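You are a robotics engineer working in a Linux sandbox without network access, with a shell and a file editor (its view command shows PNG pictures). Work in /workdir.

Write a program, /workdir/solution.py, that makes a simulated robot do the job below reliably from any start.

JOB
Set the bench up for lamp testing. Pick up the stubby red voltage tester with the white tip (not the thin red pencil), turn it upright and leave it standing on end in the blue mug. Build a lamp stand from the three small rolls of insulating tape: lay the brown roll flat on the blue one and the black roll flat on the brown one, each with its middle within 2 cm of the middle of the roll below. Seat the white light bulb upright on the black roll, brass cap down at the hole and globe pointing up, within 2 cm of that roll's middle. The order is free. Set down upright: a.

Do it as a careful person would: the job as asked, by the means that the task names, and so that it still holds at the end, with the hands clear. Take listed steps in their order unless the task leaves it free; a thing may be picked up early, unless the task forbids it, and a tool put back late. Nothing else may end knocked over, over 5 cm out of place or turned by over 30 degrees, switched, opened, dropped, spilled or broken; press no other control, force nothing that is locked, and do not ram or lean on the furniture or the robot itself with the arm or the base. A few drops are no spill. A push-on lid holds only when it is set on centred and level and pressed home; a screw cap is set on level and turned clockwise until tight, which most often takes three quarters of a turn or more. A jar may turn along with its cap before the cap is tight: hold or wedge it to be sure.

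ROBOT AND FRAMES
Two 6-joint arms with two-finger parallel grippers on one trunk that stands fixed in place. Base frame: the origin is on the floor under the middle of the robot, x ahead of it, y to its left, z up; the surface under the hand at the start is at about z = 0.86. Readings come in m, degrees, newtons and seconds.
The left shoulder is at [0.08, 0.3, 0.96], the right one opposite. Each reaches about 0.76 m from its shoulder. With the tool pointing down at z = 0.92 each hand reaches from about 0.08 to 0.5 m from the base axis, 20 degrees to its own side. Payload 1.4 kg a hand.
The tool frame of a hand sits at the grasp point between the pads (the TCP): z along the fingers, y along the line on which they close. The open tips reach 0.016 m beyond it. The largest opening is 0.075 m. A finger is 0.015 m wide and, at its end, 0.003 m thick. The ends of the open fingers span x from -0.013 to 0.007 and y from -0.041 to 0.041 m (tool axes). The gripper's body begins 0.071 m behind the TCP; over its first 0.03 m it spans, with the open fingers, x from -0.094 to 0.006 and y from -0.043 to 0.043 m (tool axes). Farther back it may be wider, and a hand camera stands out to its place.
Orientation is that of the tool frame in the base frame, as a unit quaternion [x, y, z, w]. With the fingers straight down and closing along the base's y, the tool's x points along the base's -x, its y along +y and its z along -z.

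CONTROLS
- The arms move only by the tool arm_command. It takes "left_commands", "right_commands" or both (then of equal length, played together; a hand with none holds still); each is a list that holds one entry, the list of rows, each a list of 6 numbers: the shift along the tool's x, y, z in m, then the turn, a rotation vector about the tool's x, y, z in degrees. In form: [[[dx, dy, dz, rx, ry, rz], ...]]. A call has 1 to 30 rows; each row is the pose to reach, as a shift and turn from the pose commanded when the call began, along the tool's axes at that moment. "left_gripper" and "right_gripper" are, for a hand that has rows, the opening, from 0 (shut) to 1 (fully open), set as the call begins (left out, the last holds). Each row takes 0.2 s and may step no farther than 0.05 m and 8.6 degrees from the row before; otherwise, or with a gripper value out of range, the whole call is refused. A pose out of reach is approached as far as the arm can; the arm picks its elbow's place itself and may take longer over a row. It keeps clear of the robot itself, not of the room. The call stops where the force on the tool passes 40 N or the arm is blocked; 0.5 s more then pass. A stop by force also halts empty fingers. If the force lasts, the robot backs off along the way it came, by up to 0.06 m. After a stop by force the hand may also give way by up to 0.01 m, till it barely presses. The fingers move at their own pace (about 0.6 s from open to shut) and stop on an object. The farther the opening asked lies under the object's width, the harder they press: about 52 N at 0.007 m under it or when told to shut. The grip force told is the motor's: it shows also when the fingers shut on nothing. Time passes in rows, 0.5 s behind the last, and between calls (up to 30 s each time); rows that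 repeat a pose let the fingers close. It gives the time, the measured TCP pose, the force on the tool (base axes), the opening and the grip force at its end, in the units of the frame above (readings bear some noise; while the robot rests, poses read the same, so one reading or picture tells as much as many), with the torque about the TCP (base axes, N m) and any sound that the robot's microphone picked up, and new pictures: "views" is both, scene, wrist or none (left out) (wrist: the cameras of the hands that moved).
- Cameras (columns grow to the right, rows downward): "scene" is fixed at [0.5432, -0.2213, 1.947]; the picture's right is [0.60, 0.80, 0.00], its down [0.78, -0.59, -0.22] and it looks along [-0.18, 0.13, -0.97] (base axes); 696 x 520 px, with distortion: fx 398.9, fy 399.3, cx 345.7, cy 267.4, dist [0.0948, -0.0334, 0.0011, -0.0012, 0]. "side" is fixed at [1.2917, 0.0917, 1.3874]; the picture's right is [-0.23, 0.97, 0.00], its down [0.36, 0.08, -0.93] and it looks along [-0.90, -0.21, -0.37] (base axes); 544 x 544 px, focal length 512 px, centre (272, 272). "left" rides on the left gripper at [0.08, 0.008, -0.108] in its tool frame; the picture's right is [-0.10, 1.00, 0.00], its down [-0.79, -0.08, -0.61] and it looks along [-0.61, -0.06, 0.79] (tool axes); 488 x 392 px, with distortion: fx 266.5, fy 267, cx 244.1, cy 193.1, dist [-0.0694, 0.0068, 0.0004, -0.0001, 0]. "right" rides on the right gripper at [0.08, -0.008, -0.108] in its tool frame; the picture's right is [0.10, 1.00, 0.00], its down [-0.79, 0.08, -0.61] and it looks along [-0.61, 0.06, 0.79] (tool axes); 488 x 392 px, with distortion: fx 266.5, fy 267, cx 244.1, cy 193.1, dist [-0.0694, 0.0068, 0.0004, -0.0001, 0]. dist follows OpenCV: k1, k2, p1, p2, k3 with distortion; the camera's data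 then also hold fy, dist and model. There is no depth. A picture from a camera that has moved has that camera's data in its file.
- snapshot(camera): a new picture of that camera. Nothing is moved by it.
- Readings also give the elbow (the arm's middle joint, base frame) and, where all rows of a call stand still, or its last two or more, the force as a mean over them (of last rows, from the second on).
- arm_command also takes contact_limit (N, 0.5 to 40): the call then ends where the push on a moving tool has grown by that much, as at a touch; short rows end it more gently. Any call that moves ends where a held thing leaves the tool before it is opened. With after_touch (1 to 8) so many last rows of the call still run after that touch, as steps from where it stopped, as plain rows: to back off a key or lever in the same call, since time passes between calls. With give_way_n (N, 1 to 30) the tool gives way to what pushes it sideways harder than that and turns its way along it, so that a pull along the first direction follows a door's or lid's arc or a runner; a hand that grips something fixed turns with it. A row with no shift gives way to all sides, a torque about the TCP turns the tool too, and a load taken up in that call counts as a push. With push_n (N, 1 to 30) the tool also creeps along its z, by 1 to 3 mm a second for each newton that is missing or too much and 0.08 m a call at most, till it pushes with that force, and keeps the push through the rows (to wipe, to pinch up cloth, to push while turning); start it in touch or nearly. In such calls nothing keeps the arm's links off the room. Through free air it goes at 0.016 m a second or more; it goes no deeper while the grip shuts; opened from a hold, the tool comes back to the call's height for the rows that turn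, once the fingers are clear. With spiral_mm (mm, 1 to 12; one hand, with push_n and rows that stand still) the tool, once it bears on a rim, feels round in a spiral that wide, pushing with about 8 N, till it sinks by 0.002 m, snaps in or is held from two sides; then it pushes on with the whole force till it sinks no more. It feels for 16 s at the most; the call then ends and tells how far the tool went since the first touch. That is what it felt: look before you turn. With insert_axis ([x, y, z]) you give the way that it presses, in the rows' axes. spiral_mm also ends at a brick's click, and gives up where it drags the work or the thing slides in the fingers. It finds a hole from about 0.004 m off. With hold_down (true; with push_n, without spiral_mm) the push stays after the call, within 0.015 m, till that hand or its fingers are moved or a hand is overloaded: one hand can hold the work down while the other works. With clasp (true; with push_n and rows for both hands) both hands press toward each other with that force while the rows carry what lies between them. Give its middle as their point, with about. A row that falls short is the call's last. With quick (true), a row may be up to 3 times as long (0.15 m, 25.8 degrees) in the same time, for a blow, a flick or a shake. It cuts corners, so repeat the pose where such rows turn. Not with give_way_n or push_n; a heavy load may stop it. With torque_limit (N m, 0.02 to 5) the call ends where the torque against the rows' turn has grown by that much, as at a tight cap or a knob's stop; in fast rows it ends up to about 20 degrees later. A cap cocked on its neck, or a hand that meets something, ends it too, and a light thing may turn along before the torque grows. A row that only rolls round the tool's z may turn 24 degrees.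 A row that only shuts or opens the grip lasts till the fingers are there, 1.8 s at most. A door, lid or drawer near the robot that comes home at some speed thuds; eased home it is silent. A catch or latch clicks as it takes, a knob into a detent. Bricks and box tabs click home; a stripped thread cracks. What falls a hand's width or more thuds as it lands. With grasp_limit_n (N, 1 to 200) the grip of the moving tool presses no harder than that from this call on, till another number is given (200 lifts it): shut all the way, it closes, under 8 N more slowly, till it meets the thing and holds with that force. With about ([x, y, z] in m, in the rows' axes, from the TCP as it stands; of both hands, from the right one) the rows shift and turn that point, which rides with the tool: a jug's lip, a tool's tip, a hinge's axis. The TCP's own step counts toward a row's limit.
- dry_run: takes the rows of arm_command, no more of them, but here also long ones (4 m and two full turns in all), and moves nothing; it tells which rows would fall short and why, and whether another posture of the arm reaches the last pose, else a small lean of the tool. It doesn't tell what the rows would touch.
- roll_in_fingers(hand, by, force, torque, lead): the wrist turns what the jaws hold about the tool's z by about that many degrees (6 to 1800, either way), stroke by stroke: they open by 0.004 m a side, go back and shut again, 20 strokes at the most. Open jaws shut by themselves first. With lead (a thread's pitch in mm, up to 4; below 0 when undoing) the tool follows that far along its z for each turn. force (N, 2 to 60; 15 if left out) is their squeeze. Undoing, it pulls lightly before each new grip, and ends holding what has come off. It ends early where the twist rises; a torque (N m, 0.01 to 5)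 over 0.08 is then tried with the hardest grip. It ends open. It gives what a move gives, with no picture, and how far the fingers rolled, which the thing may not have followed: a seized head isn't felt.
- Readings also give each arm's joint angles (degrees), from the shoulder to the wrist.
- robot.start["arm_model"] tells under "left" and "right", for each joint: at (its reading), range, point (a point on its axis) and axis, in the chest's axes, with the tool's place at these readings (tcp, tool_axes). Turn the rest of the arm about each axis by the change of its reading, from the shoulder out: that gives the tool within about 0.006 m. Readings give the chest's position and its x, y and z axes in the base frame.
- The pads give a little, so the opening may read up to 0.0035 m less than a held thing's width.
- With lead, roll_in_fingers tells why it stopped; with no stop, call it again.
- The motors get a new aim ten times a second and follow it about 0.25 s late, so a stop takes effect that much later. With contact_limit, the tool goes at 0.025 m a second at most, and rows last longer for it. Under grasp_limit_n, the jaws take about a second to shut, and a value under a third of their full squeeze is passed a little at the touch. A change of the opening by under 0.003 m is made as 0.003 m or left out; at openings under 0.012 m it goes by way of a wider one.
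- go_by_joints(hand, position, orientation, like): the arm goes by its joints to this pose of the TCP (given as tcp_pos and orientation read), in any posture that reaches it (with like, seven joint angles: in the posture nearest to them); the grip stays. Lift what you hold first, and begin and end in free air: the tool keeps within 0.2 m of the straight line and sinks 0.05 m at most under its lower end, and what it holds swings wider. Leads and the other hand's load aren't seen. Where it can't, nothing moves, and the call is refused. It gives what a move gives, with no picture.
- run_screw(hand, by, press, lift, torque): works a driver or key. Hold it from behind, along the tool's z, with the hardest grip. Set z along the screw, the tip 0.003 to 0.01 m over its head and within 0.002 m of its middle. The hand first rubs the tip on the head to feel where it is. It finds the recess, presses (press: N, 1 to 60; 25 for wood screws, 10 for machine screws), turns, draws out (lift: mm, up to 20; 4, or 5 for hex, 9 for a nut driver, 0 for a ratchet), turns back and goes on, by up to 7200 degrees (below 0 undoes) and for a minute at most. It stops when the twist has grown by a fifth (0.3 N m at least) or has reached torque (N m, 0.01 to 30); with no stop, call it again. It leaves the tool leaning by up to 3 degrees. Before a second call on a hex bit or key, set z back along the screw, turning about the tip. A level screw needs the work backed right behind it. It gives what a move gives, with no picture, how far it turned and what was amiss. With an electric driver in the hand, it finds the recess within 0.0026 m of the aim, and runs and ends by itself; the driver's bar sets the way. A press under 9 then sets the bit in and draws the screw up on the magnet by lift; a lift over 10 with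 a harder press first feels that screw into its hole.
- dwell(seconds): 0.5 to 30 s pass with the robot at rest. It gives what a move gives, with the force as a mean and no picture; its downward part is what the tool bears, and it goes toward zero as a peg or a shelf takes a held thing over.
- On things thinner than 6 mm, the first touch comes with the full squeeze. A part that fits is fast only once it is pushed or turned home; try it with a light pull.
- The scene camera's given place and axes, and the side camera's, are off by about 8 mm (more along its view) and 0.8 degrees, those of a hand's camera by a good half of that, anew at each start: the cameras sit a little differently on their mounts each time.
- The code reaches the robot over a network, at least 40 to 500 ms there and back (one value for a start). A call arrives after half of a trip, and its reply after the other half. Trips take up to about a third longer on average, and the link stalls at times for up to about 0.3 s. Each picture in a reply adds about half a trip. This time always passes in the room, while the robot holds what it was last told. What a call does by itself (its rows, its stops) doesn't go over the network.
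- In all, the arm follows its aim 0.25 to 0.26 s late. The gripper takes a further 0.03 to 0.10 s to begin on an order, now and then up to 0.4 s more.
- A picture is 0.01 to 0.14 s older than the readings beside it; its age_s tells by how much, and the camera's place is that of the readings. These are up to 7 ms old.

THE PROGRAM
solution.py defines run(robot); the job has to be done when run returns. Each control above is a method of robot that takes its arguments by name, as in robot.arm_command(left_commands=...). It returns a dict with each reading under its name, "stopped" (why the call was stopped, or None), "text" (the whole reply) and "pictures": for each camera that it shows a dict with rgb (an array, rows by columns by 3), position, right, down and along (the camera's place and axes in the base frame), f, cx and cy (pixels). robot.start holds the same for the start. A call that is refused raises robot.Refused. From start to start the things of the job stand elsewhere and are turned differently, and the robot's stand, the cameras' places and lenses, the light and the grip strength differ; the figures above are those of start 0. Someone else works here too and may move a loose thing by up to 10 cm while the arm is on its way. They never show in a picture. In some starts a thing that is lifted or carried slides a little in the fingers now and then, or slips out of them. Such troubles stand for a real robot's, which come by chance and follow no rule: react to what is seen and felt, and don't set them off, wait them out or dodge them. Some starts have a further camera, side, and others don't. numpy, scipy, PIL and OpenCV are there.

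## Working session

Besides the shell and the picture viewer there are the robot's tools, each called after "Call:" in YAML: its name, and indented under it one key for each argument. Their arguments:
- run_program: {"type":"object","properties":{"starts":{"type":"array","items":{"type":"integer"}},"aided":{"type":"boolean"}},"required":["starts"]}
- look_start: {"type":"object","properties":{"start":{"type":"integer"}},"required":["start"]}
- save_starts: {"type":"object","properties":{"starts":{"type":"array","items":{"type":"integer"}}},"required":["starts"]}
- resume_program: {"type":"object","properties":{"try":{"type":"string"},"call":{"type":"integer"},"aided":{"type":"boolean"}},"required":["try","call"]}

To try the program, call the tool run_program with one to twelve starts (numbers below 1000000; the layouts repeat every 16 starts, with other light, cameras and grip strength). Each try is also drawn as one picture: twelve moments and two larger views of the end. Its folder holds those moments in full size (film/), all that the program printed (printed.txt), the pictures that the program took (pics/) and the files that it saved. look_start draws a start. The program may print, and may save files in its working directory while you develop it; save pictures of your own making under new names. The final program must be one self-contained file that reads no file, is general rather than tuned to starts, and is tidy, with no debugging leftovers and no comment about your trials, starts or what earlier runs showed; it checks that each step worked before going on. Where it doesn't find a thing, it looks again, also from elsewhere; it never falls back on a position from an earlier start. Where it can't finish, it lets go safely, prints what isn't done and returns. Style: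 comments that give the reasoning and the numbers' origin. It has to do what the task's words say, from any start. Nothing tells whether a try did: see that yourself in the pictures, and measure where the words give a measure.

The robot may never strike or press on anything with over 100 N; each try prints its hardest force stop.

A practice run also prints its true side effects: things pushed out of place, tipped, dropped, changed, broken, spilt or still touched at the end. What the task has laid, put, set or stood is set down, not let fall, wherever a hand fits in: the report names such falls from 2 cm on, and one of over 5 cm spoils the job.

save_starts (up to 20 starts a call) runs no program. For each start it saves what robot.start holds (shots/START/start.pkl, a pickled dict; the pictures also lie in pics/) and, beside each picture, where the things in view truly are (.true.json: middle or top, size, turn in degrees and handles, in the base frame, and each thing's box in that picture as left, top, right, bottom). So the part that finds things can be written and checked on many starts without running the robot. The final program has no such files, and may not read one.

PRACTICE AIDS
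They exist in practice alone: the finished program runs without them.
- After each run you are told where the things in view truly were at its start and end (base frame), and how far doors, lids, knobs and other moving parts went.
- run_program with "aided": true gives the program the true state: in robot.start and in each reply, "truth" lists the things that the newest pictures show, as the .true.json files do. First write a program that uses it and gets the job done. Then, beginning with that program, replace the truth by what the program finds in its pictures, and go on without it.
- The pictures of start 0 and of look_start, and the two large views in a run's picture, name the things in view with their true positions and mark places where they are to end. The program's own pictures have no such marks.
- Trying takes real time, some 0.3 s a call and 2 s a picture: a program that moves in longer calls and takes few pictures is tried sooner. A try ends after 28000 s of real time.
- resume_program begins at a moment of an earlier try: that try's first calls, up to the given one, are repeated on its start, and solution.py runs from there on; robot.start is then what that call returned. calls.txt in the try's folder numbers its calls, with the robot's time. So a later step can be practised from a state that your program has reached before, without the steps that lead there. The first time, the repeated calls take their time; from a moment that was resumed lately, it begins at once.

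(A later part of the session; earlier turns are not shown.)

Call:
run_program:
  starts: [67,70]
  aided: true

```text
start 67: the program ran to its end; ended at 282 s after 130 calls; force stops 0; side effects: none; picture: runs/015_start67/film.png
truly, at the start (base frame, m): voltage pen middle [0.548, 0.223, 0.87], turned -12.0 degrees; mug middle [0.713, -0.052, 0.907], turned -105.0 degrees; roll of insulating tape middle [0.567, -0.383, 0.869], turned -125.0 degrees; roll of insulating tape middle [0.59, -0.186, 0.869], turned -82.0 degrees; roll of insulating tape middle [0.487, -0.05, 0.869], turned -131.0 degrees; lamp marked a middle [0.706, -0.37, 0.906], turned -133.0 degrees; voltage pen power switch middle [0.513, 0.23, 0.884], turned to -7.0 degrees (shut -7.0, open 7.0)
truly, at the end (base frame, m): voltage pen middle [0.712, -0.032, 0.942], turned -158.0 degrees; mug middle [0.713, -0.052, 0.907], turned -104.0 degrees; roll of insulating tape middle [0.588, -0.185, 0.888], turned -104.0 degrees; roll of insulating tape middle [0.59, -0.186, 0.869], turned -82.0 degrees; roll of insulating tape middle [0.501, -0.041, 0.869], turned -132.0 degrees; lamp marked a middle [0.706, -0.37, 0.906], turned -133.0 degrees; voltage pen power switch middle [0.7, -0.024, 0.907], turned to -7.0 degrees (shut -7.0, open 7.0); dowelled rail middle [0.85, -0.03, 0.878], turned -85.0 degrees; left dowel middle [0.844, 0.04, 0.906], slid to 0.0 (shut 0.0, open 0.012); right dowel middle [0.856, -0.1, 0.906], slid to 0.0 (shut 0.0, open 0.012); right rail screw middle [0.841, 0.17, 0.903], slid to 0.0 (shut 0.0, open 0.016)
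truly, parts that move: voltage pen power switch turns from -7 (shut) to 7 (open) degrees: -7 at the start, -7 to -7 on the way, -7 at the end; right rail screw slides from 0 (shut) to 16 (open) mm: 0 at the start, 0 to 0 on the way, 0 at the end; right rail bracket turns from 0 (shut) to 90 (open) degrees: -0 at the start, -0 to -0 on the way, -0 at the end; left rail bracket turns from 0 (shut) to 90 (open) degrees: -0 at the start, -0 to -0 on the way, -0 at the end; left dowel slides from 0 (shut) to 12 (open) mm: 0 at the start, 0 to 0 on the way, 0 at the end; left rail screw slides from 0 (shut) to 16 (open) mm: 0 at the start, 0 to 0 on the way, 0 at the end; right dowel slides from 0 (shut) to 12 (open) mm: 0 at the start, 0 to 0 on the way, 0 at the end; hot glue gun trigger slides from 0 (shut) to 8 (open) mm: -0 at the start, -0 to -0 on the way, -0 at the end
While trying to stand the voltage tester in the mug: the tester has moved.
Giving up: test.
Traceback (most recent call last):
  File "solution.py", line 1679, in run
    job.work()
    ~~~~~~~~^^
  File "solution.py", line 1671, in work
    self.advance(name)
    ~~~~~~~~~~~~^^^^^^
  File "solution.py", line 1416, in advance
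    self.transfer(plan.hand, plan.name, plan.grasp, aside=plan.name != name)
    ~~~~~~~~~~~~~^^^^^^^^^^^^^^^^^^^^^^^^^^^^^^^^^^^^^^^^^^^^^^^^^^^^^^^^^^^
  File "solution.py", line 1722, in g
    r=f(*a,**k)
  File "solution.py", line 1428, in transfer
    self.deliver(hand, name)
    ~~~~~~~~~~~~^^^^^^^^^^^^
  File "solution.py", line 1721, in g
    if before: before(*a,**k)
               ~~~~~~^^^^^^^^
  File "solution.py", line 1783, in _boom
    if name=='black roll': raise ValueError('test')
                           ^^^^^^^^^^^^^^^^^^^^^^^^
ValueError: test

Not done: lay the black roll on the brown one; seat the bulb on the black roll.

start 70: the program ran to its end; ended at 219 s after 125 calls; force stops 0; side effects: none; picture: runs/015_start70/film.png
truly, at the start (base frame, m): voltage pen middle [0.55, 0.275, 0.87], turned -27.0 degrees; mug middle [0.667, 0.079, 0.907], turned -179.0 degrees; roll of insulating tape middle [0.593, -0.137, 0.869], turned 71.0 degrees; roll of insulating tape middle [0.446, -0.1, 0.869], turned -148.0 degrees; roll of insulating tape middle [0.528, 0.008, 0.869], turned 154.0 degrees; lamp marked a middle [0.728, -0.258, 0.906], turned 95.0 degrees; voltage pen power switch middle [0.519, 0.291, 0.884], turned to -7.0 degrees (shut -7.0, open 7.0); front leg plate middle [0.78, -0.52, 0.877], turned -90.0 degrees
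truly, at the end (base frame, m): voltage pen middle [0.669, 0.086, 0.941], turned 157.0 degrees; mug middle [0.667, 0.079, 0.907], turned -179.0 degrees; roll of insulating tape middle [0.446, -0.101, 0.888], turned 79.0 degrees; roll of insulating tape middle [0.446, -0.1, 0.869], turned -148.0 degrees; roll of insulating tape middle [0.527, 0.007, 0.869], turned 154.0 degrees; lamp marked a middle [0.728, -0.258, 0.906], turned 95.0 degrees; voltage pen power switch middle [0.667, 0.087, 0.904], turned to -7.0 degrees (shut -7.0, open 7.0); right dowel middle [0.806, -0.05, 0.906], slid to 0.0 (shut 0.0, open 0.012); left dowel middle [0.794, 0.09, 0.906], slid to 0.0 (shut 0.0, open 0.012); dowelled rail middle [0.8, 0.02, 0.878], turned -85.0 degrees; right rail screw middle [0.791, 0.22, 0.903], slid to 0.0 (shut 0.0, open 0.016); right rail bracket middle [0.804, 0.22, 0.903], turned to -0.0 degrees (shut 0.0, open 90.0); hammer middle [0.925, 0.12, 0.876], turned -88.0 degrees; carcass rail middle [0.8, 0.3, 0.878], turned -93.0 degrees
truly, parts that move: voltage pen power switch turns from -7 (shut) to 7 (open) degrees: -7 at the start, -7 to -7 on the way, -7 at the end; right rail screw slides from 0 (shut) to 16 (open) mm: 0 at the start, 0 to 0 on the way, 0 at the end; left rail screw slides from 0 (shut) to 16 (open) mm: 0 at the start, 0 to 0 on the way, 0 at the end; right rail bracket turns from 0 (shut) to 90 (open) degrees: -0 at the start, -0 to -0 on the way, -0 at the end; left rail bracket turns from 0 (shut) to 90 (open) degrees: -0 at the start, -0 to -0 on the way, -0 at the end; left dowel slides from 0 (shut) to 12 (open) mm: 0 at the start, 0 to 0 on the way, 0 at the end; right dowel slides from 0 (shut) to 12 (open) mm: 0 at the start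, 0 to 0 on the way, 0 at the end
Giving up: test.
Traceback (most recent call last):
  File "solution.py", line 1679, in run
    job.work()
    ~~~~~~~~^^
  File "solution.py", line 1671, in work
    self.advance(name)
    ~~~~~~~~~~~~^^^^^^
  File "solution.py", line 1416, in advance
    self.transfer(plan.hand, plan.name, plan.grasp, aside=plan.name != name)
    ~~~~~~~~~~~~~^^^^^^^^^^^^^^^^^^^^^^^^^^^^^^^^^^^^^^^^^^^^^^^^^^^^^^^^^^^
  File "solution.py", line 1722, in g
    r=f(*a,**k)
  File "solution.py", line 1428, in transfer
    self.deliver(hand, name)
    ~~~~~~~~~~~~^^^^^^^^^^^^
  File "solution.py", line 1721, in g
    if before: before(*a,**k)
               ~~~~~~^^^^^^^^
  File "solution.py", line 1783, in _boom
    if name=='black roll': raise ValueError('test')
                           ^^^^^^^^^^^^^^^^^^^^^^^^
ValueError: test

Not done: lay the black roll on the brown one; seat the bulb on the black roll.
```

```bash
cd /workdir; for s in 67 70; do echo == $s; grep -v "settle\|TRUTH" runs/015_start$s/log.txt | cut -c1-200 | head -40; tail -12 runs/015_start$s/log.txt | cut -c1-200; tail -6 runs/015_start$s/calls.txt | cut -c1-260; done
```

```text
== 67
[4 13] mounts (array([-4.4, -0.8, -1.9]), 0.72) (array([-4. , -1.2,  5.5]), 0.66)
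[5 13] survey None ['blu', 'bla', 'mug', 'bul', 'tes']  WIDE-blu:0.88 WIDE-bla:0.91 WIDE-mug:0.87 WIDE-bul:0.99 WIDE-tes:0.78 blu[ 589.9 -185.3  860. ] bla[487.8 -50.8 860. ] mug[715.4 -35.7 860. ] bu
[6 13] survey None ['blu', 'bla', 'mug', 'bul', 'tes']  blu:0.87 bla:0.91 gla:0.84 whi:0.99 red:0.77 blu[ 589.9 -185.3  860. ] bla[487.8 -50.8 860. ] mug[715.4 -35.7 860. ] bul[ 706.7 -367.4  860. ] t
[7 22]   travel right [ 404.4 -460.6 1090. ] [22.  0.  0.] spare 33 miss [-0.1 -0.2  0.8]
[8 23] SCAN right brown roll True  WIDE-bro:0.97 [ 561.9 -366.8  860. ]
[9 27]   travel right [ 186.8 -571.9 1020. ] [15. -0.  0.] spare 116 miss [ 0.7 -0.8 -2.7]
[9 27] plan tester ('left', 'cost 7.8', array([20. , -0.7,  1.9]), 'stop', (array([507.1, 300.4, 870. ]), 80))
[9 27] ===== tester 
[10 40]   travel left [483.8 230.9 996.3] [20.  -0.8  2.1] spare 55 miss [1.1 0.2 0. ]
[11 40] update brown roll [  7.1 -14.3  -2.1]
[11 40] survey 0.14 ['blu', 'bla', 'mug', 'bul', 'bro']  blu:0.86 bla:0.90 gla:0.85 whi:0.99 red:0.53 WIDE-tes:0.47 bro:0.97
[12 42] look tester moved 0.1 at [474.5 236.9 870. ] rel [ 42.1   5.9 111. ] shift [-4.   1.5 -7.7] twist [-0.7  1.8  0. ] scores  tes:0.83 bla:0.45
[12 42] plan tester ('left', 'cost 7.7', array([20. , -1.1,  3.1]), 'stop', (array([507.1, 340.4, 870. ]), 100))
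[13 51]   travel left [543.1 221.3 906.3] [20.  -1.2  3.3] spare 49 miss [ 2.3 -0.8 -1.9]
[15 53] look tester moved None at [474.5 236.9 870. ] rel [76.9  0.2 12.7] shift [-4.   1.5 -7.7] twist [-0.7  1.8  0. ] scores  tes:0.00
[15 53] TROUBLE the tester has moved
[17 61]   travel left [ 186.8  571.9 1020. ] [15.  0. -0.] spare 115 miss [-0.6 -0.3 -1.3]
[18 61] update tester [ -2.3 -71.4  -1.8]
[18 61] survey None ['blu', 'bro', 'bla', 'mug', 'bul', 'tes']  blu:0.86 bro:0.97 bla:0.91 gla:0.84 whi:0.99 red:0.00 WIDE-tes:0.77 blu[ 589.9 -185.3  860. ] bla[487.8 -50.8 860. ] mug[715.4 -35.7 860
[18 61] plan tester ('left', 'cost 8.9', array([24.8, -3.6,  7.7]), 'stop', (array([537.9, 289.2, 870. ]), 80))
[18 61] ===== tester 
[19 77]   travel left [487.8 185.1 996.2] [24.7 -3.8  8.1] spare 62 miss [2.8 1.4 1.8]
[20 77] survey 0.14 ['blu', 'bla', 'mug', 'bul', 'tes', 'bro']  blu:0.87 bla:0.91 gla:0.83 whi:0.99 red:0.60 bro:0.97
[21 78] look tester moved 0.1 at [473.  165.8 870. ] rel [ 54.3 -22.9 109.9] shift [-3.4  2.9 -9.4] twist [-0.4  1.9  0.1] scores  tes:0.76 bla:0.51
[21 78] plan tester ('left', 'cost 8.9', array([24.7, -3.9,  8.5]), 'stop', (array([537.8, 289.1, 870. ]), 80))
[22 86]   travel left [533.8 131.4 906.2] [24.7 -4.2  9. ] spare 56 miss [ 0.9  1.6 -0.7]
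[25 89] look tester moved 0.3 at [472.3 165.4 870. ] rel [77.5 -1.2  6.7] shift [-3.7  3.8 -7.8] twist [-0.   2.5  0.4] scores  tes:0.69 bla:0.51 mug:0.80
[26 91]   grip 0.04 -> 40.0 N 0.0 F [0.7, -1.1, 1.8]
[28 94] look tester moved 0.8 at [472.4 164.9 870. ] rel [ 84.3  -3.2 -12.4] shift [-3.4  5.5 -7.6] twist [-0.1  2.6  0.1] scores  tes:0.53 bla:0.51 mug:0.34
[31 98] look tester moved 0.2 at [472.3 164.6 870. ] rel [ 86.7  -1.5 -15.4] shift [-3.3  5.8 -8.5] twist [-0.   2.6  0.1] scores  tes:0.52 bla:0.48 mug:0.40
[33 101] look tester moved 0.0 at [472.3 164.6 870. ] rel [ 94.   -0.3 -32.6] shift [-3.3  5.8 -8.5] twist [-0.   2.6  0.1] scores  tes:0.44
[34 103]   grip 0.0 -> 23.2 N 40.6 F [-5.9, 1.5, 0.2]
[36 106] hold tester True pad in thing [  6.2   0.4 104.3] lean 115.1 side -0.1 w 23.2
[37 106] survey 0.14 ['blu', 'bla', 'mug', 'bul', 'bro']  blu:0.87 bla:0.91 gla:0.86 whi:0.99 bro:0.97
[38 112]   travel left [542.5 314.1 900.8] [  5.4  24.5 -77.2] spare 31 miss [0.2 0.4 3. ]
[39 114] hold tester True pad in thing [  6.4   0.3 104.1] lean 115.0 side -0.0 w 23.2
[41 117]   release tester foot [524.7 215.  866.1] F [7.9, -1.2, 1.5]
[42 119]   grip 0.0482 -> 48.1 N 0.0 F [6.7, -1.2, 1.0]
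[43 121] plan tester ('left', 'cost 4.0', array([  0.8, -15. , -93.1]), 'stop', None)
[43 121] ===== tester 
               ~~~~~~^^^^^^^^
  File "solution.py", line 1783, in _boom
    if name=='black roll': raise ValueError('test')
                           ^^^^^^^^^^^^^^^^^^^^^^^^
ValueError: test

[127 276]       TRUTH roll of [0.5, -0.041, 0.87] yaw -132.0 tilt 0 [0.86, 0.879]
[127 276] STOPPED stopped in row 7 (right hand): the force on the tool changed by as much as was asked; the commanded pose now lies on the row's line, as far along as the tool got | 
[128 277] TROUBLE the right arm did not get there (stopped in row 7 (right hand): the force on the tool changed by as much as was asked; the commanded pose now lies on the row's line, as far along as 
[129 278]       TRUTH roll of [0.501, -0.041, 0.869] yaw -132.0 tilt 0 [0.86, 0.879]
[129 278]   grip 0.075 -> 75.0 N 0.1 F [-0.4, -0.6, 0.2]
[130 282] real 621 s cpu 48 s
125 271.4 s arm_command
126 272.0 s snapshot
127 275.8 s arm_command
128 276.8 s go_by_joints
129 278.4 s arm_command
130 281.5 s arm_command
== 70
[4 11] mounts (array([  1.2,   3.6, -11.3]), 0.71) (array([-3.2,  1.2,  2.8]), 0.74)
[5 11] survey None ['blu', 'bla', 'mug', 'bul', 'tes']  WIDE-blu:0.93 WIDE-bla:0.86 WIDE-mug:0.84 WIDE-bul:0.95 WIDE-tes:0.70 blu[ 446.4 -127.2  860. ] bla[528.8 -16.4 860. ] mug[685.7  58.  860. ] bu
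[6 11] survey None ['blu', 'bla', 'mug', 'bul', 'tes']  blu:0.90 bla:0.85 gla:0.84 whi:0.96 red:0.69 blu[ 446.4 -127.2  860. ] bla[528.8 -16.4 860. ] mug[685.7  58.  860. ] bul[ 733.3 -284.2  860. ] t
[7 20]   travel right [ 404.6 -460.8 1090. ] [22.  0.  0.] spare 33 miss [ 0.2 -0.7 -0.4]
[8 21] SCAN right brown roll False  WIDE-bro:0.00 False
[9 23]   travel right [ 513.4 -511.5 1090. ] [41.  0. -0.] spare 24 miss [ 0.1 -1.  -1.7]
[10 24] SCAN right brown roll False  WIDE-bro:0.00 False
[11 27]   travel right [ 440.2 -300.2 1090. ] [22.  0.  0.] spare 33 miss [ 1.7 -0.9 -1.3]
[12 28] SCAN right brown roll True  WIDE-bro:0.97 [ 597.8 -137.6  860. ]
[13 33]   travel right [ 187.  -572.1 1020. ] [15. -0.  0.] spare 116 miss [ 0.4  0.9 -2.7]
[13 33] plan tester ('left', 'cost 6.3', array([18.9, -6.6, 18.7]), 'stop', (array([469.7, 213.1, 870. ]), -100))
[13 33] ===== tester 
[14 42]   travel left [488.  295.5 996.3] [18.8 -7.  19.8] spare 54 miss [ 1.4 -0.6  0. ]
[15 42] update brown roll [ -1.9 -23.8   3.5]
[15 42] survey 0.14 ['blu', 'bla', 'mug', 'bul', 'bro']  blu:0.90 bla:0.83 gla:0.83 whi:0.96 red:0.48 WIDE-tes:0.17 bro:0.98
[16 44] look tester moved 0.5 at [484.  288.7 870. ] rel [ 48.6  10.7 112.7] shift [ -1.8 -18.2  -3.6] twist [-1.2 -1.1 -0.5] scores  tes:0.80
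[16 44] plan tester ('left', 'cost 6.6', array([18.7, -7.2, 20.4]), 'stop', (array([469.7, 213.6, 870. ]), -100))
[17 50]   travel left [546.1 255.6 906.3] [18.5 -7.7 21.7] spare 40 miss [ 1.3 -0.7  0.3]
[19 52] look tester moved 0.2 at [484.2 288.8 870. ] rel [77.2  1.5 13.4] shift [ -3.1 -19.3  -1.2] twist [-0.6 -1.1 -0.4] scores  tes:0.72 bla:0.50 mug:0.24
[20 53]   grip 0.04 -> 40.0 N 0.1 F [-4.5, 1.8, -1.2]
[22 56] look tester moved 0.1 at [484.4 288.9 870. ] rel [86.6  0.4 -5.4] shift [ -3.2 -19.2  -0.4] twist [-0.5 -1.  -0.5] scores  tes:0.54 bla:0.42 mug:0.00
[25 60] look tester moved 0.1 at [484.4 288.9 870. ] rel [ 97.9  -0.1 -24.3] shift [ -3.2 -19.5  -0.8] twist [-0.5 -0.9 -0.4] scores  tes:0.48 bla:0.22 mug:0.00
[26 62]   grip 0.0 -> 23.2 N 40.9 F [6.5, -0.4, 0.4]
[28 64] hold tester True pad in thing [  4.7   0.3 104.5] lean 110.2 side -0.5 w 23.2
[29 64] survey 0.14 ['blu', 'bla', 'mug', 'bul', 'bro']  blu:0.89 bla:0.81 gla:0.83 whi:0.96 bro:0.97
[30 69]   travel left [464.9 188.  899.7] [  2.2 -20.1  83.7] spare 75 miss [ 0.6 -1.   4.5]
[31 70] hold tester True pad in thing [  5.5  -0.  103.6] lean 109.8 side -0.5 w 23.2
[33 73]   release tester foot [483.8 286.6 869.4] F [0.0, -0.1, 3.0]
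[34 74]   grip 0.0482 -> 48.3 N 0.1 F [0.7, -0.2, 1.6]
[35 76] plan tester ('left', 'cost 2.2', array([-0.5,  5. , 84.2]), 'stop', None)
[35 76] ===== tester 
[36 79]   grip 0.075 -> 75.0 N 0.1 F [1.5, -0.6, -1.7]
[37 82]   travel left [ 477.   249.3 1001. ] [14.8  5.  87.5] spare 74 miss [ 0.8 -0.5  2.9]
[38 82] survey 0.14 ['blu', 'bla', 'mug', 'bul', 'bro']  blu:0.90 bla:0.85 gla:0.84 whi:0.96 red:0.17 WIDE-tes:0.00 bro:0.97
[39 86] look tester moved 0.2 at [483.3 286.9 870. ] rel [ 31.8 -28.4 127. ] shift [ -4.2 -20.5  -1.2] twist [-1.4 -1.3 -0.5] scores  tes:0.81
[39 86] plan tester ('left', 'cost 2.3', array([-0.5,  5. , 83.7]), 'stop', None)
[40 89]   travel left [470.5 210.  911. ] [-0.3  5.  87.1] spare 64 miss [ 1.8 -0.7  0.7]
[44 93] look tester moved 0.1 at [483.8 286.8 870. ] rel [73.8 -1.2 45.1] shift [ -3.7 -20.2  -2.1] twist [-1.6 -1.8 -0.7] scores  tes:0.69 bla:0.00 mug:0.00
[45 96]   grip 0.04 -> 39.5 N 0.0 F [1.7, 1.1, -0.6]
[48 99] look tester moved 0.2 at [483.8 286.6 870. ] rel [86.4 -0.7 36.1] shift [ -3.8 -19.9  -1.2] twist [-1.5 -1.9 -0.7] scores  tes:0.69 bla:0.00 mug:0.00
    if before: before(*a,**k)
               ~~~~~~^^^^^^^^
  File "solution.py", line 1783, in _boom
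    if name=='black roll': raise ValueError('test')
                           ^^^^^^^^^^^^^^^^^^^^^^^^
ValueError: test

[122 214]       TRUTH roll of [0.528, 0.008, 0.89] yaw 154.0 tilt 0 [0.88, 0.9]
[122 214] STOPPED stopped in row 1 (right hand): the force on the tool changed by as much as was asked; the commanded pose now lies on the row's line, as far along as the tool got | 
[123 215] TROUBLE the right arm did not get there (stopped in row 1 (right hand): the force on the tool changed by as much as was asked; the commanded pose now lies on the row's line, as far along as 
[124 216]   grip 0.075 -> 75.0 N 0.0 F [-3.6, -2.8, -1.4]
[125 219] real 476 s cpu 33 s
120 212.4 s arm_command
121 212.7 s snapshot
122 213.8 s arm_command
123 214.7 s go_by_joints
124 215.9 s arm_command
125 218.8 s arm_command
```

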